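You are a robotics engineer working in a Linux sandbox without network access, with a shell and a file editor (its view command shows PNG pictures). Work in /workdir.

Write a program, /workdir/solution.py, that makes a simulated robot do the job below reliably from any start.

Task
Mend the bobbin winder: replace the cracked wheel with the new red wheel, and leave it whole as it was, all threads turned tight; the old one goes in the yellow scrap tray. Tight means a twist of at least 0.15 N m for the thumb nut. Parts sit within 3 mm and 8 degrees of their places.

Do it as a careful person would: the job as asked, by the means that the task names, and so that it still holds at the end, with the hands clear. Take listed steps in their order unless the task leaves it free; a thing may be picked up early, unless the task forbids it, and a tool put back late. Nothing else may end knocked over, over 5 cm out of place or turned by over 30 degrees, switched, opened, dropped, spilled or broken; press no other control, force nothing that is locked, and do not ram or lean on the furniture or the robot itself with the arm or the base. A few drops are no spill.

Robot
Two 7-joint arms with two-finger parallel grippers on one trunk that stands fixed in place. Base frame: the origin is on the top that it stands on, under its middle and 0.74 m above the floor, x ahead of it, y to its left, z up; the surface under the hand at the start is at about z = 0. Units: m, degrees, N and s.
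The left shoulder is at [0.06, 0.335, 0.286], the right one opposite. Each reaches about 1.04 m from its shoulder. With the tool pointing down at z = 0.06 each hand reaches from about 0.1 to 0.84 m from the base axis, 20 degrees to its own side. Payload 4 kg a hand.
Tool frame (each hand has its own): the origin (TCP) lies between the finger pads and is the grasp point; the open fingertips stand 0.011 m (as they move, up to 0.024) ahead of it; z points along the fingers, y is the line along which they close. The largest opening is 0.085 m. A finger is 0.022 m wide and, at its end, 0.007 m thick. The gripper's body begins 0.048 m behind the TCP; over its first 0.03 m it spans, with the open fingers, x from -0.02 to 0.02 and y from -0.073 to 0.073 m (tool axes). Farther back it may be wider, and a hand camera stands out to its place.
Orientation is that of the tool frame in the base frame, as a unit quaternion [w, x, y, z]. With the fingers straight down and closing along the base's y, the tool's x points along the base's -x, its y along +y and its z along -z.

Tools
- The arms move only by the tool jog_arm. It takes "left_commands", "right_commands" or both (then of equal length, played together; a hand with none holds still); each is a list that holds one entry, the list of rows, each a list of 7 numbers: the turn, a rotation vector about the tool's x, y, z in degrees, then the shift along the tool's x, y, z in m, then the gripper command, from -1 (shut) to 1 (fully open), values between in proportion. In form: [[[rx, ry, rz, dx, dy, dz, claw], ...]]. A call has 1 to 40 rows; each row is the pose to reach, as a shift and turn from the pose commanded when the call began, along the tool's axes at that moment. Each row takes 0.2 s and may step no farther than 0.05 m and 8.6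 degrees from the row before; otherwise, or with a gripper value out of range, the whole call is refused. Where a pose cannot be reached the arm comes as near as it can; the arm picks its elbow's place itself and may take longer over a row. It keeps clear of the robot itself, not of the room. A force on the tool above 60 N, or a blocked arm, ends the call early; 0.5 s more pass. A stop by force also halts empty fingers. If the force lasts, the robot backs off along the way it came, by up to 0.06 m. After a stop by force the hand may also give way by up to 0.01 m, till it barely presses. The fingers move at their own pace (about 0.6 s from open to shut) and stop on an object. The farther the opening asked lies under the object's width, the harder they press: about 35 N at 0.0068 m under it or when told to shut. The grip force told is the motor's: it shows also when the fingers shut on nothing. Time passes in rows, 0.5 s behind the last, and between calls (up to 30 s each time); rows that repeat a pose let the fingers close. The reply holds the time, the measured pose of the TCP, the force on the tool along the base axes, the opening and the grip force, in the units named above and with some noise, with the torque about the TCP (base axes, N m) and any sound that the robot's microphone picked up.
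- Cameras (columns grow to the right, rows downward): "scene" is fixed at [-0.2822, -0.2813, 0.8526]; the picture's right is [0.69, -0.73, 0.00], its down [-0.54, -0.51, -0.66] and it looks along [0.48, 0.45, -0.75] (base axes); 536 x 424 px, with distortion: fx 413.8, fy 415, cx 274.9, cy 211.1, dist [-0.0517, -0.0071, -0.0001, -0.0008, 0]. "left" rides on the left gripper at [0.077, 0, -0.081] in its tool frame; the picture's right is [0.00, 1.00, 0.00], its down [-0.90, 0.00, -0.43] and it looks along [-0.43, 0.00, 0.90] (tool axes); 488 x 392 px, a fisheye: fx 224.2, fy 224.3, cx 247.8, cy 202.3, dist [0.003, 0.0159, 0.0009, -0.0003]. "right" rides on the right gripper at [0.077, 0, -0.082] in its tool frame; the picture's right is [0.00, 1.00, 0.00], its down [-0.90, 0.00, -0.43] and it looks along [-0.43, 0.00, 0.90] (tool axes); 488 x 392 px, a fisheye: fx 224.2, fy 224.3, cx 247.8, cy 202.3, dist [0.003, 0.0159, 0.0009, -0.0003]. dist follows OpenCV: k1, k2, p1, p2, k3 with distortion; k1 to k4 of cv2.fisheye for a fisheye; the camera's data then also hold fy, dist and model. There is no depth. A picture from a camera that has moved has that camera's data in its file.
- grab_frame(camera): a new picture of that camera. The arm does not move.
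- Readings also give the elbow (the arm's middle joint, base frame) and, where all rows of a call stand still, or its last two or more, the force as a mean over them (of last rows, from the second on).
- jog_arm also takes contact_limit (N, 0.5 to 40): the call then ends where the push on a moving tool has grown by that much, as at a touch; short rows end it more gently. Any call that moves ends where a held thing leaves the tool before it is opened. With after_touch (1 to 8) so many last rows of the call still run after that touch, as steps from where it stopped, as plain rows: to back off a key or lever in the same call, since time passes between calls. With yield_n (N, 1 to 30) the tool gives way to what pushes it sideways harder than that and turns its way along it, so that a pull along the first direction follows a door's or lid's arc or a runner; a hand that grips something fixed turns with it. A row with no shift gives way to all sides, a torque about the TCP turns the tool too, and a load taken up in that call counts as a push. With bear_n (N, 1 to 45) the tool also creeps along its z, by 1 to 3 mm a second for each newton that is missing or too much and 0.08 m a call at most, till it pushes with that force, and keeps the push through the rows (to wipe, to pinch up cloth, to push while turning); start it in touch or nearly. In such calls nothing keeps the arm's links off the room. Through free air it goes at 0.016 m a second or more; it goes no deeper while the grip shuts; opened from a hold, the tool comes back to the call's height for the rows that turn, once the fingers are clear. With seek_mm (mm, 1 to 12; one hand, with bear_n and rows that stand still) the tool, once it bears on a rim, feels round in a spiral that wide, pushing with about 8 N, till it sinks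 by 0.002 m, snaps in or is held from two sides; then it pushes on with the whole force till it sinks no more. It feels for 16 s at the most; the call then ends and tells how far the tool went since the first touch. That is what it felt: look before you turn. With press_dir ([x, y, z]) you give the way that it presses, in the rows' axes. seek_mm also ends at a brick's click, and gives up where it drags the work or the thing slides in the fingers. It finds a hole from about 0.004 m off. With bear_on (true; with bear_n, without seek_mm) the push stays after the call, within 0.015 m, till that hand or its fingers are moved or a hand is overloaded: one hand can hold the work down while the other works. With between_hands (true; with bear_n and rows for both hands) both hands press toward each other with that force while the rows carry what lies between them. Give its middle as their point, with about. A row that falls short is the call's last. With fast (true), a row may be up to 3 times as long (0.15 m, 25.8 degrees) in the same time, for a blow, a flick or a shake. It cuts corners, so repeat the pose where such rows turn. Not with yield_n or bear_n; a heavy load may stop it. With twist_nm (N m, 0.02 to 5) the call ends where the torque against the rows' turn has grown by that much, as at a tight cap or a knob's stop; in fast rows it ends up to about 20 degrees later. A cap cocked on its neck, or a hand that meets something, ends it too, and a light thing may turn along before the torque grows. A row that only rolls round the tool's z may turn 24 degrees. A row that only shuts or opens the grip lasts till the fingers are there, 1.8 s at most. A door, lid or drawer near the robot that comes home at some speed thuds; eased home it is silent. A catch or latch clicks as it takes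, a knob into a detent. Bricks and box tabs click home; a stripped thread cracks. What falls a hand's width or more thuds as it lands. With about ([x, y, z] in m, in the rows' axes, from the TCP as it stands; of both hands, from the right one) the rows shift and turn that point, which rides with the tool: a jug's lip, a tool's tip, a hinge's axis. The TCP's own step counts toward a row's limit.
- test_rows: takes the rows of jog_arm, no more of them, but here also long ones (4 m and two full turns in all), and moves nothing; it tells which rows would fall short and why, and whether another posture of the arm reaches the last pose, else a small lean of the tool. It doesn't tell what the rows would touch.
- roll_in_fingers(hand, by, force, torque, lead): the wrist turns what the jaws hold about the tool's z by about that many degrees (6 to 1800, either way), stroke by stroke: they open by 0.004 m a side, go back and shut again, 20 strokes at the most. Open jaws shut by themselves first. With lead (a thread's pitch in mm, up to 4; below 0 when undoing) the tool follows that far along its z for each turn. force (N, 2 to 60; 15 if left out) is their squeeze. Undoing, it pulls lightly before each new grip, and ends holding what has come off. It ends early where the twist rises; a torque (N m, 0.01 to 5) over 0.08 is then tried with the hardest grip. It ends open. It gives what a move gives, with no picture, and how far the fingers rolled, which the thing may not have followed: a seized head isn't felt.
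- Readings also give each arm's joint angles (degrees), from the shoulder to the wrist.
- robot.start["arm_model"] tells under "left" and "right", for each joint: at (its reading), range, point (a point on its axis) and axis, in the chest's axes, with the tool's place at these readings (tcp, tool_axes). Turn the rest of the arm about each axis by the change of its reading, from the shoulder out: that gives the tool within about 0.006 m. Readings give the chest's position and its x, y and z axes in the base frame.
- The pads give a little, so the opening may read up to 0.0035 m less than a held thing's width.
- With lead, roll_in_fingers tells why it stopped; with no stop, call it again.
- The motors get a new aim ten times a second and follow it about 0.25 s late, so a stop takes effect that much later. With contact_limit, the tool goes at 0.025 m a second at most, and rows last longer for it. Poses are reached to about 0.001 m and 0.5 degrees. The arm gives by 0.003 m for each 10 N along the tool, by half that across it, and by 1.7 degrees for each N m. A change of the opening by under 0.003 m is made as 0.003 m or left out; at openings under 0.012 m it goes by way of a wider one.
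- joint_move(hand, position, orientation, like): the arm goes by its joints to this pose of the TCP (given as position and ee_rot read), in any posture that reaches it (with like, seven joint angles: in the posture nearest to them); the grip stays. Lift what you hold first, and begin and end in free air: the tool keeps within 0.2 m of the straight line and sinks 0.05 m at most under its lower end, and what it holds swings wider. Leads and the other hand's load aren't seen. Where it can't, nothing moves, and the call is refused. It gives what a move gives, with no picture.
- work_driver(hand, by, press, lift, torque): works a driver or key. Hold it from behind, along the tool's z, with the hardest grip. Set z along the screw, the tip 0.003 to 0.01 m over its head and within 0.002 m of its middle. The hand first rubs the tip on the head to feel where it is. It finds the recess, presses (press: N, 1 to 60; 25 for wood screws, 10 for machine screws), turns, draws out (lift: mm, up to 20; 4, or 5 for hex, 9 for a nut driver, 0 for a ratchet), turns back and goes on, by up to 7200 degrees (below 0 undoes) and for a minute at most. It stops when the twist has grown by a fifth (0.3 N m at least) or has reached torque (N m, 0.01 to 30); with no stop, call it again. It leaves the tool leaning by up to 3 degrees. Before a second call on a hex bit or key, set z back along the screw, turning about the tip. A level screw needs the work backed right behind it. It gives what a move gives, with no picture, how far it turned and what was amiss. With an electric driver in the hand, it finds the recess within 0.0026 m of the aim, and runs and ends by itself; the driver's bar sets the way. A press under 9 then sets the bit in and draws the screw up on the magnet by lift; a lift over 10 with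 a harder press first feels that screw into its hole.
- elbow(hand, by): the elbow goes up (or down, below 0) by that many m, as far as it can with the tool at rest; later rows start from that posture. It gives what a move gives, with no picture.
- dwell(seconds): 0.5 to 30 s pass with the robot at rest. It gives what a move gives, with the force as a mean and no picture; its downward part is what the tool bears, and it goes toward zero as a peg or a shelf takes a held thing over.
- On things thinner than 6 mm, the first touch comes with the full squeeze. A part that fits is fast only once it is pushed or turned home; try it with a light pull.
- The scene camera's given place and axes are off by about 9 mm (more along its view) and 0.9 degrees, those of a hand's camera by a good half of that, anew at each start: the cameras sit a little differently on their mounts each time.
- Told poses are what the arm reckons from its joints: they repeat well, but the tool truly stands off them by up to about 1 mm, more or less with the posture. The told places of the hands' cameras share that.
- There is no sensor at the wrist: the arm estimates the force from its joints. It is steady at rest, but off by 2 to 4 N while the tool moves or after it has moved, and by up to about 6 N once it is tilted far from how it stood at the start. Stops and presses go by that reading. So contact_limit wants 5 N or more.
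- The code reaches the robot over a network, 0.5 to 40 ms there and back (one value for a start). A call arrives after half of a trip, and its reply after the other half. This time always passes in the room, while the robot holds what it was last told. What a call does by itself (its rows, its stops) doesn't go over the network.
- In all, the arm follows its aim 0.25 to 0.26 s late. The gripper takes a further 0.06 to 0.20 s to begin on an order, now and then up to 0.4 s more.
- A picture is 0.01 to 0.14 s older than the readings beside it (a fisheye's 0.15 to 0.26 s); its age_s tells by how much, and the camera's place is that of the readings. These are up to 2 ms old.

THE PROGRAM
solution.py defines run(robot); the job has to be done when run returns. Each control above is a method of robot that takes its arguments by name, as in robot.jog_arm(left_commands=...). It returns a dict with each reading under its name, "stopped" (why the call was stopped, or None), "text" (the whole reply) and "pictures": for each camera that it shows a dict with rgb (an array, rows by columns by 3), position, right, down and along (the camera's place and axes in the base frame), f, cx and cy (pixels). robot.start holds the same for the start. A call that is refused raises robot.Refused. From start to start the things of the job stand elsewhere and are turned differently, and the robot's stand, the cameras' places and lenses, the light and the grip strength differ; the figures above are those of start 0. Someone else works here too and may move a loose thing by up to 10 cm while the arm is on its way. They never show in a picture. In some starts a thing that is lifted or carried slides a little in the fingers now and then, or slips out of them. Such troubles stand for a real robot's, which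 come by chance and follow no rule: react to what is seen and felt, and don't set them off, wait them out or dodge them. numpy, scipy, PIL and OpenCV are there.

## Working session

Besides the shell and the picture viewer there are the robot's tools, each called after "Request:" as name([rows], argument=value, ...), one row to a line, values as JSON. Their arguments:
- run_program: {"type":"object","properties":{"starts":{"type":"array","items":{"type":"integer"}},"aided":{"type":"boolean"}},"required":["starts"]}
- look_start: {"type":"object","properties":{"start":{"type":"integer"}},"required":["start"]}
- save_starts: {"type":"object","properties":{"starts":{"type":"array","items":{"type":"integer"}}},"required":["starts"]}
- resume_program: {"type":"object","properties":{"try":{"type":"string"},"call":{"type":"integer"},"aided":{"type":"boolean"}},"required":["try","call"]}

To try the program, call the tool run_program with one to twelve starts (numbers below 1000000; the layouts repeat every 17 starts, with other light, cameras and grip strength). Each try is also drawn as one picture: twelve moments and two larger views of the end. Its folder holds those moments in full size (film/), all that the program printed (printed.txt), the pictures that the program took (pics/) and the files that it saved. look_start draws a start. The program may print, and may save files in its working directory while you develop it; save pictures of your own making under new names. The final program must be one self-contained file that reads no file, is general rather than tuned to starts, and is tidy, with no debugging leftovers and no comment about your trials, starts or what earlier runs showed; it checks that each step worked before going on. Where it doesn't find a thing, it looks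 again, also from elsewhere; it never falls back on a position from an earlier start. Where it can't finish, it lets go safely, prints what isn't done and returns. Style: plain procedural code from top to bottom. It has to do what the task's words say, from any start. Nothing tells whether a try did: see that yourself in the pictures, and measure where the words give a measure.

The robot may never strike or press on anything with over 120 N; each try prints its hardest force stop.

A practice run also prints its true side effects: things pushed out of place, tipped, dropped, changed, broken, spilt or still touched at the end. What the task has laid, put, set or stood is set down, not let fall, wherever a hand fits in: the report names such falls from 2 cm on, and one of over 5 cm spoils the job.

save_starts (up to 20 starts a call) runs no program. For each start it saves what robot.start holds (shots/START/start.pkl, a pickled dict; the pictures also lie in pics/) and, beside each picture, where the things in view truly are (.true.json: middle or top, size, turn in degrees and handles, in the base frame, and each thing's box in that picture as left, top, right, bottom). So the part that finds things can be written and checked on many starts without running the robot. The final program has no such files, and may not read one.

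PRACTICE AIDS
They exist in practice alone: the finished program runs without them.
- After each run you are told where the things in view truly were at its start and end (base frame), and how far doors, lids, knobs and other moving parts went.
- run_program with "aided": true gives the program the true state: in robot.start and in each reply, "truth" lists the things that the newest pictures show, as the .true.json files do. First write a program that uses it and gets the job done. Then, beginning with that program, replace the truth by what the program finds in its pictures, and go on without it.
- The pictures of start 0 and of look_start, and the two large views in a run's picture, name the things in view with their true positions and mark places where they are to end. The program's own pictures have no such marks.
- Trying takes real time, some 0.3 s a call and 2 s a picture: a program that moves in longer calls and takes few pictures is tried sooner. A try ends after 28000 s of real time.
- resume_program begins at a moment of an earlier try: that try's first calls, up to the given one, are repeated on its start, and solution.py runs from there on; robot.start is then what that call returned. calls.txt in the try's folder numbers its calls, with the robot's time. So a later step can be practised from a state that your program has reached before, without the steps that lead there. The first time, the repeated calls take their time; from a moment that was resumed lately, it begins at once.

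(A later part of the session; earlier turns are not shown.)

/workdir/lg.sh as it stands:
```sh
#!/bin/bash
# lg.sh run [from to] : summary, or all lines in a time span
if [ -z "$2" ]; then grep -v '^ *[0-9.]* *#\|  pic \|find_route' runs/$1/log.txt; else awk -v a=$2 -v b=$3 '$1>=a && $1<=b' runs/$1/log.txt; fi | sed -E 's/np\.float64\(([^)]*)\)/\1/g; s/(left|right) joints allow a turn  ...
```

Request:
run_program(starts=[2,1,11,16,12,10,14,4,5,6,7,8], aided=true)

```text
start 2: the program ran to its end; ended at 454 s after 222 calls; force stops 0; side effects: none; picture: runs/011_start2/film.png
truly, at the start (base frame, m): drive wheel middle [0.21, -0.231, 0.034], turned -45.0 degrees; red wheel middle [0.073, -0.126, 0.006], turned 15.0 degrees; winder cover middle [0.23, -0.252, 0.039], turned -45.0 degrees; crank wheel middle [0.21, -0.231, 0.06], turned -45.0 degrees; orange bobbin middle [0.261, -0.282, 0.05], turned -45.0 degrees; thumb nut middle [0.167, -0.188, 0.05], turned -45.0 degrees; thumb nut middle [0.294, -0.315, 0.05], turned -45.0 degrees; cracked wheel middle [0.242, -0.263, 0.02], turned -45.0 degrees; winder scrap top [0.367, -0.378, 0.004], turned 32.0 degrees; leaflet middle [0.371, -0.116, 0.133], turned -45.0 degrees; yellow scrap tray middle [0.367, -0.378, 0.013], turned 32.0 degrees
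truly, at the end (base frame, m): drive wheel middle [0.21, -0.231, 0.034], turned -46.0 degrees; winding spindle middle [0.261, -0.282, 0.035], turned -45.0 degrees; red wheel middle [0.242, -0.263, 0.02], turned 104.0 degrees; winder cover middle [0.23, -0.252, 0.039], turned -45.0 degrees; crank wheel middle [0.141, -0.102, 0.016], turned -30.0 degrees; orange bobbin middle [0.185, -0.357, 0.006], turned -45.0 degrees; thumb nut middle [0.04, -0.12, 0.007], turned -59.0 degrees; thumb nut middle [0.171, -0.297, 0.007], turned 61.0 degrees; cracked wheel middle [0.375, -0.387, 0.01], turned -60.0 degrees; winder scrap top [0.367, -0.379, 0.004], turned 32.0 degrees; leaflet middle [0.371, -0.116, 0.133], turned -45.0 degrees; yellow scrap tray middle [0.367, -0.379, 0.013], turned 32.0 degrees
Stopped because neither hand can reach the first nut. Not done: fit the first nut; fit the second nut; fit the crank; fit the bobbin.

start 1: the program ran to its end; ended at 410 s after 197 calls; force stops 0; side effects: none; picture: runs/011_start1/film.png
truly, at the start (base frame, m): drive wheel middle [0.21, -0.231, 0.034], turned -45.0 degrees; red wheel middle [0.001, -0.168, 0.006], turned -28.0 degrees; winder cover middle [0.23, -0.252, 0.039], turned -45.0 degrees; crank wheel middle [0.21, -0.231, 0.06], turned -45.0 degrees; orange bobbin middle [0.261, -0.282, 0.05], turned -45.0 degrees; thumb nut middle [0.167, -0.188, 0.05], turned -45.0 degrees; thumb nut middle [0.294, -0.315, 0.05], turned -45.0 degrees; cracked wheel middle [0.242, -0.263, 0.02], turned -45.0 degrees; winder scrap top [0.421, -0.499, 0.004], turned -45.0 degrees; leaflet middle [0.413, -0.079, 0.133], turned -33.0 degrees; yellow scrap tray middle [0.421, -0.499, 0.013],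 turned -45.0 degrees
truly, at the end (base frame, m): drive wheel middle [0.21, -0.231, 0.034], turned -45.0 degrees; winding spindle middle [0.261, -0.282, 0.035], turned -45.0 degrees; red wheel middle [0.001, -0.168, 0.006], turned -28.0 degrees; winder cover middle [0.35, -0.267, 0.012], turned -37.0 degrees; crank wheel middle [0.08, -0.132, 0.016], turned -15.0 degrees; orange bobbin middle [0.186, -0.356, 0.006], turned -45.0 degrees; thumb nut middle [0.275, -0.177, 0.007], turned -118.0 degrees; thumb nut middle [0.139, -0.087, 0.007], turned 46.0 degrees; cracked wheel middle [0.242, -0.263, 0.02], turned -45.0 degrees; winder scrap top [0.421, -0.499, 0.004], turned -45.0 degrees; leaflet middle [0.413, -0.079, 0.133], turned -33.0 degrees; yellow scrap tray middle [0.421, -0.499, 0.013], turned -45.0 degrees
Stopped because the cover was not between the fingers. Not done: take off the cover; put the cracked wheel in the tray; fit the red wheel; fit the cover; fit the first nut; fit the second nut; fit the crank; fit the bobbin.

start 11: the program ran to its end; ended at 499 s after 261 calls; force stops 0; side effects: none; picture: runs/011_start11/film.png
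truly, at the start (base frame, m): drive wheel middle [0.21, -0.231, 0.034], turned -45.0 degrees; red wheel middle [0.172, -0.412, 0.006], turned 58.0 degrees; winder cover middle [0.23, -0.252, 0.039], turned -45.0 degrees; crank wheel middle [0.21, -0.231, 0.06], turned -45.0 degrees; orange bobbin middle [0.261, -0.282, 0.05], turned -45.0 degrees; thumb nut middle [0.167, -0.188, 0.05], turned -45.0 degrees; thumb nut middle [0.294, -0.315, 0.05], turned -45.0 degrees; cracked wheel middle [0.242, -0.263, 0.02], turned -45.0 degrees; winder scrap top [0.421, -0.499, 0.004], turned -45.0 degrees; yellow scrap tray middle [0.421, -0.499, 0.013], turned -45.0 degrees; leaflet middle [0.328, -0.098, 0.133], turned -36.0 degrees
truly, at the end (base frame, m): drive wheel middle [0.21, -0.231, 0.034], turned -45.0 degrees; winding spindle middle [0.261, -0.282, 0.035], turned -45.0 degrees; red wheel middle [0.172, -0.412, 0.006], turned 58.0 degrees; winder cover middle [0.035, -0.177, 0.005], turned -135.0 degrees; crank wheel middle [-0.04, -0.133, 0.016], turned -45.0 degrees; orange bobbin middle [0.2, -0.342, 0.006], turned -60.0 degrees; thumb nut middle [0.17, -0.297, 0.007], turned -14.0 degrees; cracked wheel middle [0.365, -0.297, 0.006], turned -127.0 degrees; winder scrap top [0.421, -0.499, 0.004], turned -45.0 degrees; leaflet middle [0.328, -0.098, 0.133], turned -36.0 degrees; yellow scrap tray middle [0.421, -0.499, 0.013], turned -45.0 degrees
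While clearing the hands: there is no clear way for the left hand
Stopped because there is no clear way for the left hand. Not done: put the cracked wheel in the tray; fit the red wheel; fit the cover; fit the first nut; fit the second nut; fit the crank; fit the bobbin.

start 16: the program ran to its end; ended at 216 s after 98 calls; force stops 0; side effects: none; picture: runs/011_start16/film.png
truly, at the start (base frame, m): drive wheel middle [0.21, -0.231, 0.034], turned -45.0 degrees; red wheel middle [0.065, -0.193, 0.006], turned 80.0 degrees; winder cover middle [0.23, -0.252, 0.039], turned -45.0 degrees; crank wheel middle [0.21, -0.231, 0.06], turned -45.0 degrees; orange bobbin middle [0.261, -0.282, 0.05], turned -45.0 degrees; thumb nut middle [0.167, -0.188, 0.05], turned -45.0 degrees; thumb nut middle [0.294, -0.315, 0.05], turned -45.0 degrees; cracked wheel middle [0.242, -0.263, 0.02], turned -45.0 degrees; winder scrap top [0.311, -0.409, 0.004], turned -171.0 degrees; leaflet middle [0.349, -0.142, 0.133], turned -45.0 degrees; yellow scrap tray middle [0.311, -0.409, 0.013], turned -171.0 degrees
truly, at the end (base frame, m): drive wheel middle [0.21, -0.231, 0.034], turned -45.0 degrees; winding spindle middle [0.261, -0.282, 0.035], turned -45.0 degrees; red wheel middle [0.065, -0.193, 0.006], turned 80.0 degrees; winder cover middle [0.23, -0.252, 0.039], turned -45.0 degrees; crank wheel middle [-0.1, -0.102, 0.016], turned -45.0 degrees; orange bobbin middle [0.186, -0.356, 0.006], turned -45.0 degrees; thumb nut middle [0.47, -0.011, 0.007], turned 15.0 degrees; thumb nut middle [0.294, -0.315, 0.05], turned -45.0 degrees; cracked wheel middle [0.242, -0.263, 0.02], turned -45.0 degrees; winder scrap top [0.311, -0.409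, 0.004], turned -171.0 degrees; leaflet middle [0.349, -0.142, 0.133], turned -45.0 degrees; yellow scrap tray middle [0.311, -0.409, 0.013], turned -171.0 degrees
Stopped because neither hand can reach the second nut. Not done: take off the second nut; take off the cover; put the cracked wheel in the tray; fit the red wheel; fit the cover; fit the first nut; fit the second nut; fit the crank; fit the bobbin.

start 12: the program ran to its end; ended at 26 s after 21 calls; force stops 0; side effects: none; picture: runs/011_start12/film.png
truly, at the start (base frame, m): drive wheel middle [0.21, -0.231, 0.034], turned -45.0 degrees; winding spindle middle [0.261, -0.282, 0.035], turned -45.0 degrees; red wheel middle [0.047, -0.17, 0.006], turned 28.0 degrees; winder cover middle [0.23, -0.252, 0.039], turned -45.0 degrees; crank wheel middle [0.21, -0.231, 0.06], turned -45.0 degrees; orange bobbin middle [0.261, -0.282, 0.05], turned -45.0 degrees; thumb nut middle [0.167, -0.188, 0.05], turned -45.0 degrees; thumb nut middle [0.294, -0.315, 0.05], turned -45.0 degrees; cracked wheel middle [0.242, -0.263, 0.02], turned -45.0 degrees; winder scrap top [0.421, -0.499, 0.004], turned -45.0 degrees; leaflet middle [0.386, -0.111, 0.133], turned -38.0 degrees; yellow scrap tray middle [0.421, -0.499, 0.013], turned -45.0 degrees
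truly, at the end (base frame, m): drive wheel middle [0.21, -0.231, 0.034], turned -45.0 degrees; winding spindle middle [0.261, -0.282, 0.035], turned -45.0 degrees; red wheel middle [0.047, -0.17, 0.006], turned 28.0 degrees; winder cover middle [0.23, -0.252, 0.039], turned -45.0 degrees; crank wheel middle [0.21, -0.231, 0.06], turned -45.0 degrees; orange bobbin middle [0.261, -0.282, 0.05], turned -45.0 degrees; thumb nut middle [0.167, -0.188, 0.05], turned -45.0 degrees; thumb nut middle [0.294, -0.315, 0.05], turned -45.0 degrees; cracked wheel middle [0.242, -0.263, 0.02], turned -45.0 degrees; winder scrap top [0.421, -0.499, 0.004], turned -45.0 degrees; leaflet middle [0.386, -0.111, 0.133], turned -38.0 degrees; yellow scrap tray middle [0.421, -0.499, 0.013], turned -45.0 degrees
While clearing the hands: there is no clear way for the left hand
Stopped because 1.190588235294117 is not a number from -1 to 1. Not done: find the winder, the red wheel and the tray; take off the bobbin; take off the crank; take off the first nut; take off the second nut; take off the cover; put the cracked wheel in the tray; fit the red wheel; fit the cover; fit the first nut; fit the second nut; fit the crank; fit the bobbin.

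start 10: the program ran to its end; ended at 798 s after 363 calls; force stops 0; side effects: none; picture: runs/011_start10/film.png
truly, at the start (base frame, m): drive wheel middle [0.185, 0.088, 0.034], turned -90.0 degrees; winding spindle middle [0.185, 0.016, 0.035], turned -90.0 degrees; red wheel middle [0.029, 0.205, 0.006], turned -111.0 degrees; winder cover middle [0.185, 0.059, 0.039], turned -90.0 degrees; crank wheel middle [0.185, 0.088, 0.06], turned -90.0 degrees; orange bobbin middle [0.185, 0.016, 0.05], turned -90.0 degrees; thumb nut middle [0.185, 0.149, 0.05], turned -90.0 degrees; thumb nut middle [0.185, -0.031, 0.05], turned -90.0 degrees; cracked wheel middle [0.185, 0.043, 0.02], turned -90.0 degrees; winder scrap top [0.233, -0.113, 0.004], turned 50.0 degrees; leaflet middle [0.477, -0.052, 0.133], turned -97.0 degrees; yellow scrap tray middle [0.233, -0.113, 0.013], turned 50.0 degrees
truly, at the end (base frame, m): drive wheel middle [0.185, 0.088, 0.034], turned -85.0 degrees; winding spindle middle [0.185, 0.016, 0.035], turned -86.0 degrees; red wheel middle [0.185, 0.043, 0.02], turned -156.0 degrees; winder cover middle [0.184, 0.058, 0.038], turned -90.0 degrees; crank wheel middle [0.185, 0.088, 0.06], turned -85.0 degrees; orange bobbin middle [0.185, 0.016, 0.05], turned -90.0 degrees; thumb nut middle [0.185, 0.149, 0.05], turned 68.0 degrees; thumb nut middle [0.185, -0.031, 0.05], turned 2.0 degrees; cracked wheel middle [0.232, -0.112, 0.01], turned -75.0 degrees; winder scrap top [0.233, -0.113, 0.004], turned 50.0 degrees; leaflet middle [0.477, -0.052, 0.133], turned -97.0 degrees; yellow scrap tray middle [0.233, -0.113, 0.013], turned 50.0 degrees
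The winder is mended and the cracked wheel is in the tray.

start 14: the program ran to its end; ended at 779 s after 359 calls; force stops 0; side effects: none; picture: runs/011_start14/film.png
truly, at the start (base frame, m): drive wheel middle [0.185, 0.188, 0.034], turned -90.0 degrees; winding spindle middle [0.185, 0.116, 0.035], turned -90.0 degrees; red wheel middle [0.049, 0.192, 0.006], turned 152.0 degrees; winder cover middle [0.185, 0.159, 0.039], turned -90.0 degrees; crank wheel middle [0.185, 0.188, 0.06], turned -90.0 degrees; orange bobbin middle [0.185, 0.116, 0.05], turned -90.0 degrees; thumb nut middle [0.185, 0.249, 0.05], turned -90.0 degrees; thumb nut middle [0.185, 0.069, 0.05], turned -90.0 degrees; cracked wheel middle [0.185, 0.143, 0.02], turned -90.0 degrees; winder scrap top [0.145, -0.15, 0.004], turned -90.0 degrees; leaflet middle [0.494, 0.206, 0.133], turned -86.0 degrees; yellow scrap tray middle [0.145, -0.15, 0.013], turned -90.0 degrees
truly, at the end (base frame, m): drive wheel middle [0.185, 0.188, 0.034], turned -89.0 degrees; winding spindle middle [0.185, 0.116, 0.035], turned -88.0 degrees; red wheel middle [0.185, 0.143, 0.02], turned 107.0 degrees; winder cover middle [0.185, 0.158, 0.038], turned -90.0 degrees; crank wheel middle [0.185, 0.188, 0.06], turned -91.0 degrees; orange bobbin middle [0.186, 0.116, 0.05], turned -89.0 degrees; thumb nut middle [0.185, 0.249, 0.05], turned -17.0 degrees; thumb nut middle [0.185, 0.069, 0.05], turned 20.0 degrees; cracked wheel middle [0.149, -0.138, 0.01], turned -136.0 degrees; winder scrap top [0.145, -0.15, 0.004], turned -90.0 degrees; leaflet middle [0.494, 0.206, 0.133], turned -86.0 degrees
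The winder is mended and the cracked wheel is in the tray.

start 4: the program ran to its end; ended at 788 s after 357 calls; force stops 0; side effects: none; picture: runs/011_start4/film.png
truly, at the start (base frame, m): drive wheel middle [0.21, -0.231, 0.034], turned -45.0 degrees; red wheel middle [0.302, -0.199, 0.006], turned -90.0 degrees; winder cover middle [0.23, -0.252, 0.039], turned -45.0 degrees; crank wheel middle [0.21, -0.231, 0.06], turned -45.0 degrees; orange bobbin middle [0.261, -0.282, 0.05], turned -45.0 degrees; thumb nut middle [0.167, -0.188, 0.05], turned -45.0 degrees; thumb nut middle [0.294, -0.315, 0.05], turned -45.0 degrees; cracked wheel middle [0.242, -0.263, 0.02], turned -45.0 degrees; winder scrap top [0.205, -0.373, 0.004], turned -129.0 degrees; leaflet middle [0.456, -0.109, 0.133], turned -46.0 degrees; yellow scrap tray middle [0.205, -0.373, 0.013], turned -129.0 degrees
truly, at the end (base frame, m): drive wheel middle [0.21, -0.231, 0.034], turned -44.0 degrees; winding spindle middle [0.26, -0.282, 0.035], turned -44.0 degrees; red wheel middle [0.242, -0.263, 0.02], turned -76.0 degrees; winder cover middle [0.23, -0.252, 0.038], turned -45.0 degrees; crank wheel middle [0.209, -0.231, 0.06], turned -47.0 degrees; orange bobbin middle [0.261, -0.282, 0.05], turned -45.0 degrees; thumb nut middle [0.167, -0.188, 0.05], turned 104.0 degrees; thumb nut middle [0.294, -0.315, 0.05], turned 39.0 degrees; cracked wheel middle [0.2, -0.368, 0.01], turned -44.0 degrees; winder scrap top [0.205, -0.373, 0.004], turned -129.0 degrees; leaflet middle [0.456, -0.109, 0.133], turned -46.0 degrees
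The winder is mended and the cracked wheel is in the tray.

start 5: the program ran to its end; ended at 383 s after 190 calls; force stops 0; side effects: none; picture: runs/011_start5/film.png
truly, at the start (base frame, m): drive wheel middle [0.21, -0.231, 0.034], turned -45.0 degrees; red wheel middle [0.061, -0.168, 0.006], turned 33.0 degrees; winder cover middle [0.23, -0.252, 0.039], turned -45.0 degrees; crank wheel middle [0.21, -0.231, 0.06], turned -45.0 degrees; orange bobbin middle [0.261, -0.282, 0.05], turned -45.0 degrees; thumb nut middle [0.167, -0.188, 0.05], turned -45.0 degrees; thumb nut middle [0.294, -0.315, 0.05], turned -45.0 degrees; cracked wheel middle [0.242, -0.263, 0.02], turned -45.0 degrees; winder scrap top [0.386, -0.348, 0.004], turned 81.0 degrees; leaflet middle [0.414, -0.051, 0.133], turned -41.0 degrees; yellow scrap tray middle [0.386, -0.348, 0.013], turned 81.0 degrees
truly, at the end (base frame, m): drive wheel middle [0.21, -0.231, 0.034], turned -45.0 degrees; winding spindle middle [0.261, -0.282, 0.035], turned -45.0 degrees; red wheel middle [0.061, -0.168, 0.006], turned 33.0 degrees; winder cover middle [0.246, -0.132, 0.005], turned -45.0 degrees; crank wheel middle [0.381, -0.222, 0.016], turned -30.0 degrees; orange bobbin middle [0.185, -0.357, 0.006], turned -45.0 degrees; thumb nut middle [0.111, -0.102, 0.007], turned -59.0 degrees; thumb nut middle [0.124, -0.026, 0.007], turned 16.0 degrees; cracked wheel middle [-0.008, -0.132, 0.006], turned -60.0 degrees; winder scrap top [0.386, -0.348, 0.004], turned 81.0 degrees; leaflet middle [0.414, -0.051, 0.133], turned -41.0 degrees
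Stopped because there is no clear way for the left hand. Not done: put the cracked wheel in the tray; fit the red wheel; fit the cover; fit the first nut; fit the second nut; fit the crank; fit the bobbin.

start 6: the program ran to its end; ended at 465 s after 248 calls; force stops 0; side effects: none; picture: runs/011_start6/film.png
truly, at the start (base frame, m): drive wheel middle [0.21, -0.231, 0.034], turned -45.0 degrees; winding spindle middle [0.261, -0.282, 0.035], turned -45.0 degrees; red wheel middle [0.263, -0.176, 0.006], turned -139.0 degrees; winder cover middle [0.23, -0.252, 0.039], turned -45.0 degrees; crank wheel middle [0.21, -0.231, 0.06], turned -45.0 degrees; orange bobbin middle [0.261, -0.282, 0.05], turned -45.0 degrees; thumb nut middle [0.167, -0.188, 0.05], turned -45.0 degrees; thumb nut middle [0.294, -0.315, 0.05], turned -45.0 degrees; cracked wheel middle [0.242, -0.263, 0.02], turned -45.0 degrees; winder scrap top [0.421, -0.499, 0.004], turned -45.0 degrees; leaflet middle [0.352, -0.044, 0.133], turned -48.0 degrees; yellow scrap tray middle [0.421, -0.499, 0.013], turned -45.0 degrees
truly, at the end (base frame, m): drive wheel middle [0.21, -0.231, 0.034], turned -45.0 degrees; winding spindle middle [0.261, -0.282, 0.035], turned -45.0 degrees; red wheel middle [0.263, -0.176, 0.006], turned -139.0 degrees; winder cover middle [0.079, -0.119, 0.005], turned -105.0 degrees; crank wheel middle [0.2, -0.102, 0.016], turned -45.0 degrees; orange bobbin middle [0.185, -0.358, 0.006], turned -45.0 degrees; thumb nut middle [0.319, -0.223, 0.007], turned -88.0 degrees; cracked wheel middle [0.365, -0.282, 0.006], turned -121.0 degrees; winder scrap top [0.421, -0.499, 0.004], turned -45.0 degrees; leaflet middle [0.352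, -0.044, 0.133], turned -48.0 degrees; yellow scrap tray middle [0.421, -0.499, 0.013], turned -45.0 degrees
While clearing the hands: there is no clear way for the left hand
Stopped because there is no clear way for the left hand. Not done: put the cracked wheel in the tray; fit the red wheel; fit the cover; fit the first nut; fit the second nut; fit the crank; fit the bobbin.

start 7: the program ran to its end; ended at 458 s after 247 calls; force stops 0; side effects: none; picture: runs/011_start7/film.png
truly, at the start (base frame, m): drive wheel middle [0.21, -0.231, 0.034], turned -45.0 degrees; red wheel middle [0.089, -0.113, 0.006], turned -41.0 degrees; winder cover middle [0.23, -0.252, 0.039], turned -45.0 degrees; crank wheel middle [0.21, -0.231, 0.06], turned -45.0 degrees; orange bobbin middle [0.261, -0.282, 0.05], turned -45.0 degrees; thumb nut middle [0.167, -0.188, 0.05], turned -45.0 degrees; thumb nut middle [0.294, -0.315, 0.05], turned -45.0 degrees; cracked wheel middle [0.242, -0.263, 0.02], turned -45.0 degrees; winder scrap top [0.421, -0.499, 0.004], turned -45.0 degrees; leaflet middle [0.365, 0.015, 0.133], turned -62.0 degrees; yellow scrap tray middle [0.421, -0.499, 0.013], turned -45.0 degrees
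truly, at the end (base frame, m): drive wheel middle [0.21, -0.231, 0.034], turned -45.0 degrees; winding spindle middle [0.26, -0.282, 0.035], turned -45.0 degrees; red wheel middle [0.089, -0.113, 0.006], turned -41.0 degrees; winder cover middle [0.201, -0.072, 0.005], turned -45.0 degrees; crank wheel middle [0.395, -0.282, 0.016], turned -15.0 degrees; orange bobbin middle [0.184, -0.357, 0.006], turned -46.0 degrees; thumb nut middle [0.305, -0.207, 0.007], turned -29.0 degrees; thumb nut middle [0.065, -0.178, 0.007], turned 2.0 degrees; cracked wheel middle [0.47, -0.236, 0.006], turned -45.0 degrees; winder scrap top [0.421, -0.499, 0.004], turned -45.0 degrees; leaflet middle [0.365, 0.015, 0.133], turned -62.0 degrees; yellow scrap tray middle [0.421, -0.499, 0.013], turned -45.0 degrees
While clearing the hands: there is no clear way for the left hand
Stopped because there is no clear way for the left hand. Not done: put the cracked wheel in the tray; fit the red wheel; fit the cover; fit the first nut; fit the second nut; fit the crank; fit the bobbin.

start 8: the program ran to its end; ended at 411 s after 205 calls; force stops 0; side effects: none; picture: runs/011_start8/film.png
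truly, at the start (base frame, m): drive wheel middle [0.21, -0.231, 0.034], turned -45.0 degrees; red wheel middle [0.146, -0.084, 0.006], turned -178.0 degrees; winder cover middle [0.231, -0.252, 0.039], turned -45.0 degrees; crank wheel middle [0.21, -0.231, 0.06], turned -45.0 degrees; orange bobbin middle [0.261, -0.282, 0.05], turned -45.0 degrees; thumb nut middle [0.167, -0.188, 0.05], turned -45.0 degrees; thumb nut middle [0.294, -0.315, 0.05], turned -45.0 degrees; cracked wheel middle [0.242, -0.263, 0.02], turned -45.0 degrees; winder scrap top [0.421, -0.499, 0.004], turned -45.0 degrees; leaflet middle [0.447, -0.081, 0.133], turned -36.0 degrees; yellow scrap tray middle [0.421, -0.499, 0.013], turned -45.0 degrees
truly, at the end (base frame, m): drive wheel middle [0.21, -0.231, 0.034], turned -45.0 degrees; winding spindle middle [0.261, -0.282, 0.035], turned -45.0 degrees; red wheel middle [0.146, -0.084, 0.006], turned -178.0 degrees; winder cover middle [0.381, -0.252, 0.005], turned -45.0 degrees; crank wheel middle [0.23, -0.117, 0.016], turned -15.0 degrees; orange bobbin middle [0.185, -0.357, 0.006], turned -45.0 degrees; thumb nut middle [0.08, -0.176, 0.007], turned -60.0 degrees; thumb nut middle [0.049, -0.116, 0.007], turned 0.0 degrees; cracked wheel middle [0.14, -0.012, 0.006], turned -45.0 degrees; winder scrap top [0.421, -0.499, 0.004], turned -45.0 degrees; leaflet middle [0.447, -0.081, 0.133], turned -36.0 degrees; yellow scrap tray middle [0.421, -0.499, 0.013], turned -45.0 degrees
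Stopped because neither hand can reach the tray. Not done: put the cracked wheel in the tray; fit the red wheel; fit the cover; fit the first nut; fit the second nut; fit the crank; fit the bobbin.
```

```bash
cd /workdir; for s in 12 16 2; do echo "=== $s"; W=260 ./lg.sh 011_start$s | grep -v "seat by\|'tray', \[\|stroke_middle\|lifts_off" | tail -n 22; done
```

```text
=== 12
   0.0 ===== get_ready () real 0
  13.2 survey {'winder': [0.2315, -0.2603, 0.0, -45.4], 'leaflet': [0.3247, -0.1887, 0.0, -39.2]} cpu 2.3
  13.2 choose left [0.1964, -0.2247, 0.125, 44.6, 0.0] 
  17.7 choose left [0.2665, -0.296, 0.125, 44.6, 0.0] 
  19.1 choose left [0.2315, -0.2603, 0.125, -45.4, 0.0] 
  22.2 choose left [0.2455, -0.2746, 0.125, -135.4, 0.0] 
  25.3 !! Setback the winder's parts were not seen well enough in fit_mount
  25.3 REFUSED jog_arm 1.190588235294117 is not a number from -1 to 1 {'left_commands': [[[0.0, 0.0, 0.0, 0.0, 0.0, 0.0, 1.190588235294117]]]}
  25.3 !! Setback there is no clear way for the left hand in travel
  25.3 end real 63
=== 16
  26.3 fit_mount (array([-0.8, -1.5, -1.9]), array([-0.29, -0.18,  0.14]), [0.2302, -0.2518, 0.0, -45.3], -45.27) 
  26.3 search ('red wheel', [0.0671, -0.1916, 0.0, 0.0], 0.28, 'TRUE [0.065, -0.193] z[0.0, 0.012] yaw 80.0 tilt 0 d=[2.1, 1.4]') 
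  26.3 search ('red wheel', [0.0705, -0.1912, 0.0, 0.0], 0.18, 'TRUE [0.065, -0.193] z[0.0, 0.012] yaw 80.0 tilt 0 d=[5.5, 1.8]') 
  26.3 search ('red wheel', [0.0696, -0.1888, 0.0, 0.0], 0.17, 'TRUE [0.065, -0.193] z[0.0, 0.012] yaw 80.0 tilt 0 d=[4.6, 4.2]') 
  26.3 choose left [-0.0098, -0.1468, 0.025, 209.7, 0.0] 
  26.3 {'winder': [0.2302, -0.2518, 0.0, -45.3], 'leaflet': [0.2774, -0.211, 0.0, -45.8], 'tray': [0.3105, -0.405, 0.0, 8.2], 'red wheel': [0.0671, -0.1916, 0.0, 0.0]} reserved [-0.0098, -0.1468, 209.7339]
  26.3 ===== take_off ('bobbin',) real 76
  26.3 choose left [0.2604, -0.2824, 0.0707, -45.3, 0.0] 
  36.5 check_hold bobbin [ 0.1 -0.  27.2] 0.0 -> [ 0.1 -0.2 27.2] 0.0 TRUE [0.26, -0.282] z[0.044, 0.056] yaw -45.0 tilt 0 d=[0.5, -0.2]
  39.8 choose left [0.1851, -0.3567, 0.0272, 315.0, 0.0] 
  49.6 ===== take_off ('crank',) real 128
  50.7 choose left [0.2098, -0.2312, 0.0693, 224.7, 0.0] 
  60.7 check_hold crank [-0.   0.  25.7] 90.0 -> [ 0.   0.2 25.7] 89.3 TRUE [0.21, -0.231] z[0.044, 0.076] yaw -45.0 tilt 1 d=[-0.3, -0.2]
  64.1 choose left [-0.0999, -0.1019, 0.0257, 225.0, 0.0] 
  77.1 ===== take_off ('first nut',) real 192
  78.2 choose left [0.1668, -0.1879, 0.0697, 285.0, 0.0] 
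 193.7 choose left [0.4703, -0.0118, 0.0266, 30.0, 0.0] 
 209.8 ===== take_off ('second nut',) real 504
 210.9 choose left None 
 210.9 choose left None 
 215.0 choose right None 
 216.0 end real 515
=== 2
 405.2 sight ('red wheel', [0.2417, -0.2622, 0.014, 89.5], 0.57, 'moved', array([0.8, 0.4]), 'TRUE [0.242, -0.263] z[0.014, 0.026] yaw 104.0 tilt 0 d=[-0.3, 0.8]') 
 405.2 ===== put_back ('cover',) real 868
 406.4 choose left [-0.0707, -0.1766, 0.0249, -45.3, 0.0] 
 410.3 search ('cover', [-0.07, -0.1759, 0.0, -45.5], 0.46, 'TRUE [-0.07, -0.177] z[0.0, 0.009] yaw -45.0 tilt 0 d=[-0.0, 1.1]') cpu 2.2
 410.3 sight ('cover', [-0.07, -0.1759, 0.0, -45.4], 0.56, 'moved', array([0.7, 0.6]), 'TRUE [-0.07, -0.177] z[0.0, 0.009] yaw -45.0 tilt 0 d=[-0.0, 1.1]') 
 419.1 choose left [0.2298, -0.2514, 0.0588, -45.5, 0.0] 
 423.9 check_hold cover [-0.2 -0.  24.8] 0 -> [-0.3 -0.1 24.8] 0.1 TRUE [0.23, -0.252] z[0.084, 0.093] yaw -45.0 tilt 0 d=[-0.1, 0.5]
 429.1 push_home short 0.2 side [ 0.1 -0.4] 
 431.6 sight ('cover', [0.23, -0.2518, 0.034, -45.7], 0.43, 'moved', array([ 0.3, -0.6]), 'TRUE [0.23, -0.252] z[0.034, 0.043] yaw -45.0 tilt 0 d=[-0.0, 0.2]') 
 431.6 ===== put_back ('first nut',) real 917
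 432.6 choose left [0.0791, -0.1919, 0.0267, 315.0, 0.0] 
 435.9 search ('first nut', [0.079, -0.1914, 0.0, 0.0], 0.29, 'TRUE [0.079, -0.192] z[0.0, 0.015] yaw -59.0 tilt 0 d=[-0.0, 0.6]') 
 435.9 sight ('first nut', [0.0791, -0.1914, 0.0, -147.5], 0.36, 'moved', array([0. , 0.5]), 'TRUE [0.079, -0.192] z[0.0, 0.015] yaw -59.0 tilt 0 d=[0.1, 0.6]') 
 441.3 !! Setback the first nut was not between the fingers in pick
 444.9 choose left [0.0791, -0.1914, 0.0267, 315.0, 0.0] 
 446.3 search ('first nut', [0.1865, -0.2497, 0.012, 0.0], 0.12, 'TRUE [0.171, -0.297] z[0.0, 0.015] yaw 61.0 tilt 0 d=[15.5, 47.3]') 
 446.3 sight ('first nut', [0.0715, -0.1998, 0.0, -147.5], -0.2, 'moved', array([-7.6, -8.4]), 'TRUE [0.04, -0.12] z[0.0, 0.015] yaw -59.0 tilt 0 d=[31.5, -79.8]') 
 446.3 sight ('first nut', [0.161, -0.1963, 0.043, -45.5], -0.02, 'moved', array([-5.6, -9.2]), 'TRUE [0.171, -0.297] z[0.0, 0.015] yaw 61.0 tilt 0 d=[-10.0, 100.7]') 
 446.3 choose left None 
 446.3 choose left None 
 452.7 choose right None 
 453.6 end real 950
```

```bash
cd /workdir && for s in 5 8 11; do echo "=== $s"; W=250 ./lg.sh 011_start$s | awk '/scrap \(/{p=1} p' | head -n 28; done
```

```text
=== 5
 353.7 ===== scrap ('cracked wheel',) real 775
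 355.0 choose left [0.2423, -0.2634, 0.0399, -45.0, 0.0] 
 361.7 check_hold cracked wheel [-0.3 -0.  25.3] 0.0 -> [-0.2 -0.1 25.3] 0.0 TRUE [0.242, -0.263] z[0.014, 0.027] yaw -45.0 tilt 2 d=[0.1, -0.7]
 361.7    seat by grip minus seat [-0.2 -0.3  0.   0. ]
 364.8 choose left [0.3817, -0.3403, 0.0312, 315.0, 7.0] 
 364.8 !! Setback there is no clear way for the left hand in travel
 366.0 choose left [0.3817, -0.3403, 0.0312, 315.0, 7.0] 
 366.0 !! Setback there is no clear way for the left hand in travel
 366.0 choose left [0.3817, -0.3403, 0.0312, 315.0, 7.0] 
 366.0 !! Setback there is no clear way for the left hand in travel
 366.0 choose left [0.3817, -0.3403, 0.0312, 315.0, 7.0] 
 366.0 !! Setback there is no clear way for the left hand in travel
 366.0 choose left [0.3817, -0.3403, 0.0312, 315.0, 7.0] 
 366.0 !! Setback there is no clear way for the left hand in travel
 366.0 choose left [0.3817, -0.3403, 0.0312, 315.0, 7.0] 
 366.0 !! Setback there is no clear way for the left hand in travel
 366.0 choose left [-0.0088, -0.1323, 0.0253, 300.0, 0.0] 
 383.1 end real 830
=== 8
 339.4 ===== scrap ('cracked wheel',) real 714
 340.9 choose left [0.2409, -0.2626, 0.0399, -44.7, 0.0] 
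 347.6 check_hold cracked wheel [ 0.2 -0.  25.4] 0.3 -> [-0.2 -0.2 25.4] 0.3 TRUE [0.242, -0.263] z[0.014, 0.027] yaw -45.0 tilt 2 d=[-1.2, 0.7]
 347.6    seat by grip minus seat [-0.2  0.3  0.   0. ]
 350.7 choose left None 
 350.7 choose left [0.1545, -0.0112, 0.0254, 315.0, 0.0] 
 365.0 choose right None 
 366.2 choose left [0.1545, -0.0116, 0.0259, 315.0, 0.0] 
 369.4 search ('cracked wheel', [0.1557, -0.012, 0.0, 0.0], 0.31, 'TRUE [0.156, -0.012] z[0.0, 0.012] yaw -45.0 tilt 0 d=[-0.3, -0.0]') 
 369.4 sight ('cracked wheel', [0.1557, -0.0119, 0.0, -44.7], 0.39, 'moved', array([ 1.2, -0.3]), 'TRUE [0.156, -0.012] z[0.0, 0.012] yaw -45.0 tilt 0 d=[-0.3, 0.1]') 
 375.9 choose left None 
 375.9 choose left [0.1398, -0.0116, 0.0262, 315.0, 0.0] 
 387.8 choose right None 
 389.0 choose left [0.1389, -0.0113, 0.0259, 300.0, 0.0] 
 392.1 search ('cracked wheel', [0.139, -0.0111, 0.0, 0.0], 0.23, 'TRUE [0.139, -0.011] z[0.0, 0.012] yaw -45.0 tilt 0 d=[0.0, -0.1]') 
 392.1 sight ('cracked wheel', [0.139, -0.0111, 0.0, -44.7], 0.32, 'moved', array([0.1, 0.2]), 'TRUE [0.139, -0.011] z[0.0, 0.012] yaw -45.0 tilt 0 d=[0.0, -0.1]') 
 398.7 choose left None 
 398.7 choose left [0.1398, -0.0117, 0.0255, 300.0, 0.0] 
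 411.4 end real 843
=== 11
 378.3 ===== scrap ('cracked wheel',) real 861
 379.4 choose left [0.24, -0.2631, 0.0399, -45.4, 0.0] 
 389.4 check_hold cracked wheel [ 0.3  0.  25.7] 0.1 -> [ 0.9  0.1 25.7] 0.1 TRUE [0.242, -0.263] z[0.014, 0.027] yaw -45.0 tilt 2 d=[-1.3, -0.3]
 389.4    seat by grip minus seat [ 0.7 -0.2  0.  -0. ]
 392.5 choose left None 
 392.5 choose left [0.3639, -0.2965, 0.0257, 240.0, 0.0] 
 406.0 !! Setback there is no clear way for the left hand in travel
 406.9 choose left [0.3637, -0.2967, 0.0259, 240.0, 0.0] 
 408.3 search ('cracked wheel', [0.3619, -0.2972, 0.0, 0.0], 0.19, 'TRUE [0.364, -0.297] z[0.0, 0.012] yaw -120.0 tilt 0 d=[-2.1, -0.2]') 
 408.3 sight ('cracked wheel', [0.362, -0.2977, 0.0, 239.9], 0.26, 'moved', array([-1.7, -1. ]), 'TRUE [0.364, -0.297] z[0.0, 0.012] yaw -120.0 tilt 0 d=[-2.0, -0.7]') 
 414.7 choose left None 
 414.7 choose left [0.3638, -0.2967, 0.0257, 240.0, 0.0] 
 424.1 !! Setback there is no clear way for the left hand in travel
 425.1 choose left [0.3641, -0.2964, 0.0259, 240.0, 0.0] 
 426.5 search ('cracked wheel', [0.3636, -0.2959, 0.0, 0.0], 0.17, 'TRUE [0.366, -0.295] z[0.0, 0.012] yaw -120.0 tilt 0 d=[-2.4, -0.9]') 
 426.5 sight ('cracked wheel', [0.3636, -0.2958, 0.0, 239.9], 0.26, 'moved', array([-0.5,  0.6]), 'TRUE [0.366, -0.295] z[0.0, 0.012] yaw -120.0 tilt 0 d=[-2.4, -0.8]') 
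 433.2 choose left None 
 433.2 choose left [0.3638, -0.2968, 0.0262, 240.0, 0.0] 
 443.3 !! Setback there is no clear way for the left hand in travel
 444.3 choose left [0.3639, -0.2971, 0.0259, 240.0, 0.0] 
 445.6 search ('cracked wheel', [0.3635, -0.297, 0.0, 0.0], 0.17, 'TRUE [0.365, -0.297] z[0.0, 0.012] yaw -120.0 tilt 0 d=[-1.5, 0.0]') 
 445.6 sight ('cracked wheel', [0.3639, -0.2971, 0.0, 239.4], 0.26, 'moved', array([0. , 0.1]), 'TRUE [0.365, -0.297] z[0.0, 0.012] yaw -120.0 tilt 0 d=[-1.1, -0.1]') 
 451.6 choose left None 
 451.6 choose left [0.364, -0.2964, 0.0257, 240.0, 0.0] 
 461.4 !! Setback there is no clear way for the left hand in travel
 462.4 choose left [0.364, -0.2966, 0.0259, 240.0, 0.0] 
 463.7 search ('cracked wheel', [0.3633, -0.2966, 0.0, 0.0], 0.18, 'TRUE [0.365, -0.296] z[0.0, 0.012] yaw -120.0 tilt 0 d=[-1.7, -0.6]') 
 463.7 sight ('cracked wheel', [0.3632, -0.2965, 0.0, 239.4], 0.25, 'moved', array([-0.8,  0.2]), 'TRUE [0.365, -0.296] z[0.0, 0.012] yaw -120.0 tilt 0 d=[-1.8, -0.5]') 
```

```bash
cd /workdir && W=250 ./lg.sh 011_start1 318 372; for s in 1 2 4 5 6 7 8 10 11 14 16; do echo "== $s"; grep '!!' runs/011_start$s/log.txt | grep -v "no clear" | cut -c1-120; done; ls runs/011_start1/pics | tail -12
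```

```text
 321.4   #138 l jog 17 {'contact_limit': 6} [0.1396, -0.0868, 0.0265, 0.1, -0.1] w 0.0253 37.7 F [-0.3, -0.6, 0.6] el [-0.02, 0.04, 0.58] STOP row 16 : touchJ[310.0, -10.0]
 322.6   #139 l jog 1  [0.1396, -0.0868, 0.0264, 0.1, -0.1] w 0.0405 0.1 F [-0.4, -0.9, 0.2] el [-0.02, 0.04, 0.58]  J[310.0, -10.0]
 324.3   #140 l jog 6  [0.1392, -0.0857, 0.0901, 0.1, -0.1] w 0.0405 0.1 F [-1.8, -0.3, -2.1] el [-0.03, 0.08, 0.61]  J[310.0, -30.0]
 324.3 ===== take_off ('cover',) real 744
 325.4   #141 l jog 3  [0.139, -0.0858, 0.12, 0.1, -0.1] w 0.0405 0.0 F [0.0, -2.3, -1.4] el [-0.03, 0.09, 0.62]  J[310.0, -40.0]
 325.4 choose left [0.2296, -0.2513, 0.0589, -45.3, 0.0] 
 328.0   #143 l jog 8  [0.2296, -0.2518, 0.1088, -45.4, 0.0] w 0.0605 0.2 F [-0.9, -0.7, 0.2] el [0.06, -0.01, 0.53]  J[230.0, -180.0]
 329.0   #144 l jog 2  [0.2294, -0.2514, 0.0837, -45.4, 0.1] w 0.0605 0.0 F [-0.2, 0.1, 0.5] el [0.07, -0.02, 0.52]  J[230.0, -180.0]
 331.1   #145 l jog 8 {'contact_limit': 8} [0.2291, -0.2514, 0.0591, -45.3, 0.1] w 0.0605 0.1 F [-0.5, -0.6, 2.9] el [0.07, -0.02, 0.51]  J[230.0, -180.0]
 332.8   #146 l jog 1  [0.2291, -0.2515, 0.0591, -45.3, 0.1] w 0.0439 37.5 F [0.3, -2.3, 0.7] el [0.07, -0.02, 0.51]  J[230.0, -180.0]
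 332.8   pic 147 left
 332.8 check_hold cover [ 0.2 -0.  25.1] 0 -> [ 0.5 -0.1 25.1] -0.2 TRUE [0.23, -0.252] z[0.034, 0.044] yaw -45.0 tilt 1 d=[-0.4, 0.2]
 332.8    seat by grip minus seat [ 0.  -0.5 -0.  -0.2]
 335.0   #148 l jog 10 {'contact_limit': 16} [0.229, -0.2517, 0.0807, -45.3, 0.1] w 0.0221 2.9 F [-0.4, 1.6, 0.2] el [0.07, -0.02, 0.52] STOP row 9 : the held thing left the toolJ[230.0, -180.0]
 335.0 !! Setback the cover slipped out of the fingers in follow
 336.1   #149 l jog 1  [0.2291, -0.2514, 0.0811, -45.3, 0.1] w 0.0299 0.1 F [1.5, 0.0, 0.4] el [0.07, -0.02, 0.52]  J[230.0, -180.0]
 337.5   #150 l jog 4  [0.2287, -0.2514, 0.1202, -45.3, 0.1] w 0.0299 0.0 F [-1.4, -2.1, -1.7] el [0.07, -0.01, 0.54]  J[230.0, -180.0]
 337.5 choose left [0.2292, -0.2518, 0.0509, -45.3, 0.0] 
 339.1   #152 l jog 3  [0.229, -0.2514, 0.1011, -45.3, 0.1] w 0.06 0.0 F [-0.2, -0.1, 0.0] el [0.07, -0.01, 0.53]  J[230.0, -180.0]
 339.1   pic 153 left
 339.1 search ('cover', [0.2292, -0.2516, 0.026, -45.3], 0.2, 'TRUE [0.23, -0.252] z[0.034, 0.043] yaw -45.0 tilt 0 d=[-0.8, 0.4]') cpu 2.9
 339.1 sight ('cover', [0.2292, -0.2517, 0.026, -45.4], 0.28, 'moved', array([0.1, 0.1]), 'TRUE [0.23, -0.252] z[0.034, 0.043] yaw -45.0 tilt 0 d=[-0.8, 0.3]') 
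 339.1 sight ('cover', [0.2293, -0.2521, 0.034, -45.6], 0.43, 'moved', array([-0.3, -0.8]), 'TRUE [0.23, -0.252] z[0.034, 0.043] yaw -45.0 tilt 0 d=[-0.7, -0.1]') 
 342.9   #154 l jog 2  [0.2292, -0.2526, 0.0834, -45.8, 0.1] w 0.06 0.1 F [-0.3, 0.5, 1.7] el [0.07, -0.01, 0.53]  J[230.0, -180.0]
 345.1   #155 l jog 8 {'contact_limit': 8} [0.2285, -0.2519, 0.0588, -45.8, 0.1] w 0.06 0.0 F [-0.4, -0.2, 0.9] el [0.07, -0.02, 0.51]  J[230.0, -180.0]
 346.5   #156 l jog 1  [0.2296, -0.2526, 0.0587, -45.3, 0.1] w 0.0439 37.6 F [-0.1, -0.9, -0.6] el [0.07, -0.02, 0.51]  J[230.0, -180.0]
 348.2   #157 l jog 6  [0.2299, -0.2521, 0.1088, -45.3, 0.1] w 0.0439 37.5 F [-1.7, 0.3, -0.8] el [0.07, -0.01, 0.54]  J[230.0, -180.0]
 348.2 choose left [0.395, -0.2818, 0.0247, -45.3, 0.0] 
 351.4   #159 l jog 9  [0.3732, -0.2776, 0.0907, -45.3, -0.1] w 0.0 29.9 F [-1.2, 1.6, 0.5] el [0.18, -0.03, 0.46] STOP row 8 : the held thing left the toolJ[190.0, -180.0]
 351.4 !! Setback the cover slipped out of the fingers in follow
 352.5   #160 l jog 1  [0.373, -0.2778, 0.0907, -45.3, 0.0] w 0.008 0.0 F [-1.2, -1.1, 0.2] el [0.18, -0.03, 0.46]  J[190.0, -180.0]
 353.6   #161 l jog 3  [0.3741, -0.277, 0.1202, -45.3, 0.0] w 0.008 0.0 F [-0.8, -1.4, -2.4] el [0.19, -0.03, 0.47]  J[190.0, -170.0]
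 353.6 choose left [0.3727, -0.2772, 0.0249, -45.3, 0.0] 
 355.2   #163 l jog 3  [0.3722, -0.2776, 0.0895, -45.3, 0.0] w 0.0607 0.1 F [0.0, -0.5, -0.5] el [0.18, -0.03, 0.46]  J[200.0, -180.0]
 355.2   pic 164 left
 355.2 search ('cover', [0.3493, -0.2654, 0.0, -37.5], 0.25, 'TRUE [0.35, -0.267] z[0.0, 0.024] yaw -37.0 tilt 14 d=[-0.7, 1.6]') cpu 2.3
 355.2 sight ('cover', [0.3639, -0.2746, 0.0, -39.8], 0.03, 'moved', array([-8.8,  2.6]), 'TRUE [0.35, -0.267] z[0.0, 0.024] yaw -37.0 tilt 14 d=[13.9, -7.6]') 
 355.2 sight ('cover', [0.2396, -0.2423, 0.034, -40.9], -0.08, 'moved', array([10. ,  9.1]), 'TRUE [0.35, -0.267] z[0.0, 0.024] yaw -37.0 tilt 14 d=[-110.4, 24.7]') 
 355.2 choose left [0.3493, -0.2654, 0.0249, -37.5, 0.0] 
 358.6   #166 l jog 2  [0.3493, -0.266, 0.0909, -37.4, -0.1] w 0.0607 0.0 F [-2.1, 0.5, -1.1] el [0.16, -0.03, 0.48]  J[210.0, -170.0]
 358.6   pic 167 left
 358.6 search ('cover', [0.3498, -0.2656, 0.0, -37.5], 0.22, 'TRUE [0.35, -0.267] z[0.0, 0.024] yaw -37.0 tilt 14 d=[-0.2, 1.4]') cpu 2.4
 358.6 sight ('cover', [0.3497, -0.2657, 0.0, -37.3], 0.38, 'moved', array([ 0.4, -0.3]), 'TRUE [0.35, -0.267] z[0.0, 0.024] yaw -37.0 tilt 14 d=[-0.3, 1.3]') 
 358.6 sight ('cover', [0.2378, -0.2423, 0.034, -39.9], -0.01, 'moved', array([8.3, 9. ]), 'TRUE [0.35, -0.267] z[0.0, 0.024] yaw -37.0 tilt 14 d=[-112.2, 24.7]') 
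 362.1   #168 l jog 3  [0.3494, -0.2658, 0.0503, -37.5, -0.1] w 0.0607 0.0 F [0.3, 1.3, 0.4] el [0.16, -0.04, 0.46]  J[210.0, -170.0]
 364.1   #169 l jog 7 {'contact_limit': 8} [0.3491, -0.2667, 0.0292, -37.7, 0.1] w 0.0612 1.7 F [-3.1, -0.1, 5.7] el [0.16, -0.04, 0.46]  J[220.0, -170.0]
 365.2   #170 l jog 3 {'contact_limit': 8} [0.3493, -0.2665, 0.0293, -37.7, 0.1] w 0.0612 2.6 F [-2.0, -0.3, 7.1] el [0.16, -0.04, 0.46]  J[220.0, -170.0]
 365.2 !! Setback the cover was not between the fingers in pick
 366.6   #171 l jog 1  [0.3493, -0.2665, 0.0293, -37.7, 0.0] w 0.0697 0.0 F [1.4, -1.1, 0.7] el [0.16, -0.04, 0.46]  J[210.0, -170.0]
 369.1   #172 l jog 10  [0.3502, -0.2652, 0.1203, -37.2, 0.1] w 0.0697 0.0 F [-0.8, -1.5, -0.4] el [0.16, -0.02, 0.49]  J[210.0, -170.0]
 369.1 choose left [0.3497, -0.2657, 0.0249, -37.3, 0.0] 
 370.7   #174 l jog 3  [0.3496, -0.2652, 0.0893, -37.2, 0.0] w 0.0605 0.0 F [-1.9, -0.5, 2.1] el [0.16, -0.03, 0.48]  J[210.0, -170.0]
 370.7   pic 175 left
 370.7 search ('cover', [0.3495, -0.2664, 0.0, -37.5], 0.21, 'TRUE [0.35, -0.267] z[0.0, 0.024] yaw -37.0 tilt 14 d=[-0.5, 0.6]') cpu 2.5
 370.7 sight ('cover', [0.3492, -0.2662, 0.0, -37.5], 0.36, 'moved', array([-0.5, -0.6]), 'TRUE [0.35, -0.267] z[0.0, 0.024] yaw -37.0 tilt 14 d=[-0.8, 0.8]') 
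 370.7 sight ('cover', [0.2384, -0.2449, 0.034, -50.2], -0.01, 'moved', array([8.9, 6.4]), 'TRUE [0.35, -0.267] z[0.0, 0.024] yaw -37.0 tilt 14 d=[-111.6, 22.1]') 
== 1
 335.0 !! Setback the cover slipped out of the fingers in follow
 351.4 !! Setback the cover slipped out of the fingers in follow
 365.2 !! Setback the cover was not between the fingers in pick
 377.4 !! Setback the cover was not between the fingers in pick
 390.5 !! Setback the cover was not between the fingers in pick
 402.9 !! Setback the cover was not between the fingers in pick
== 2
 441.3 !! Setback the first nut was not between the fingers in pick
== 4
 764.9 !! Setback the bobbin slipped out of the fingers in follow
== 5
  41.8 !! Setback the bobbin slipped out of the fingers in follow
== 6
== 7
== 8
== 10
== 11
 324.9 !! Setback the second nut slipped out of the fingers in follow
== 14
== 16
188_left.json
188_left.png
200_left.json
200_left.png
203_left.json
203_left.png
211_left.json
211_left.png
220_left.json
220_left.png
229_left.json
229_left.png
```

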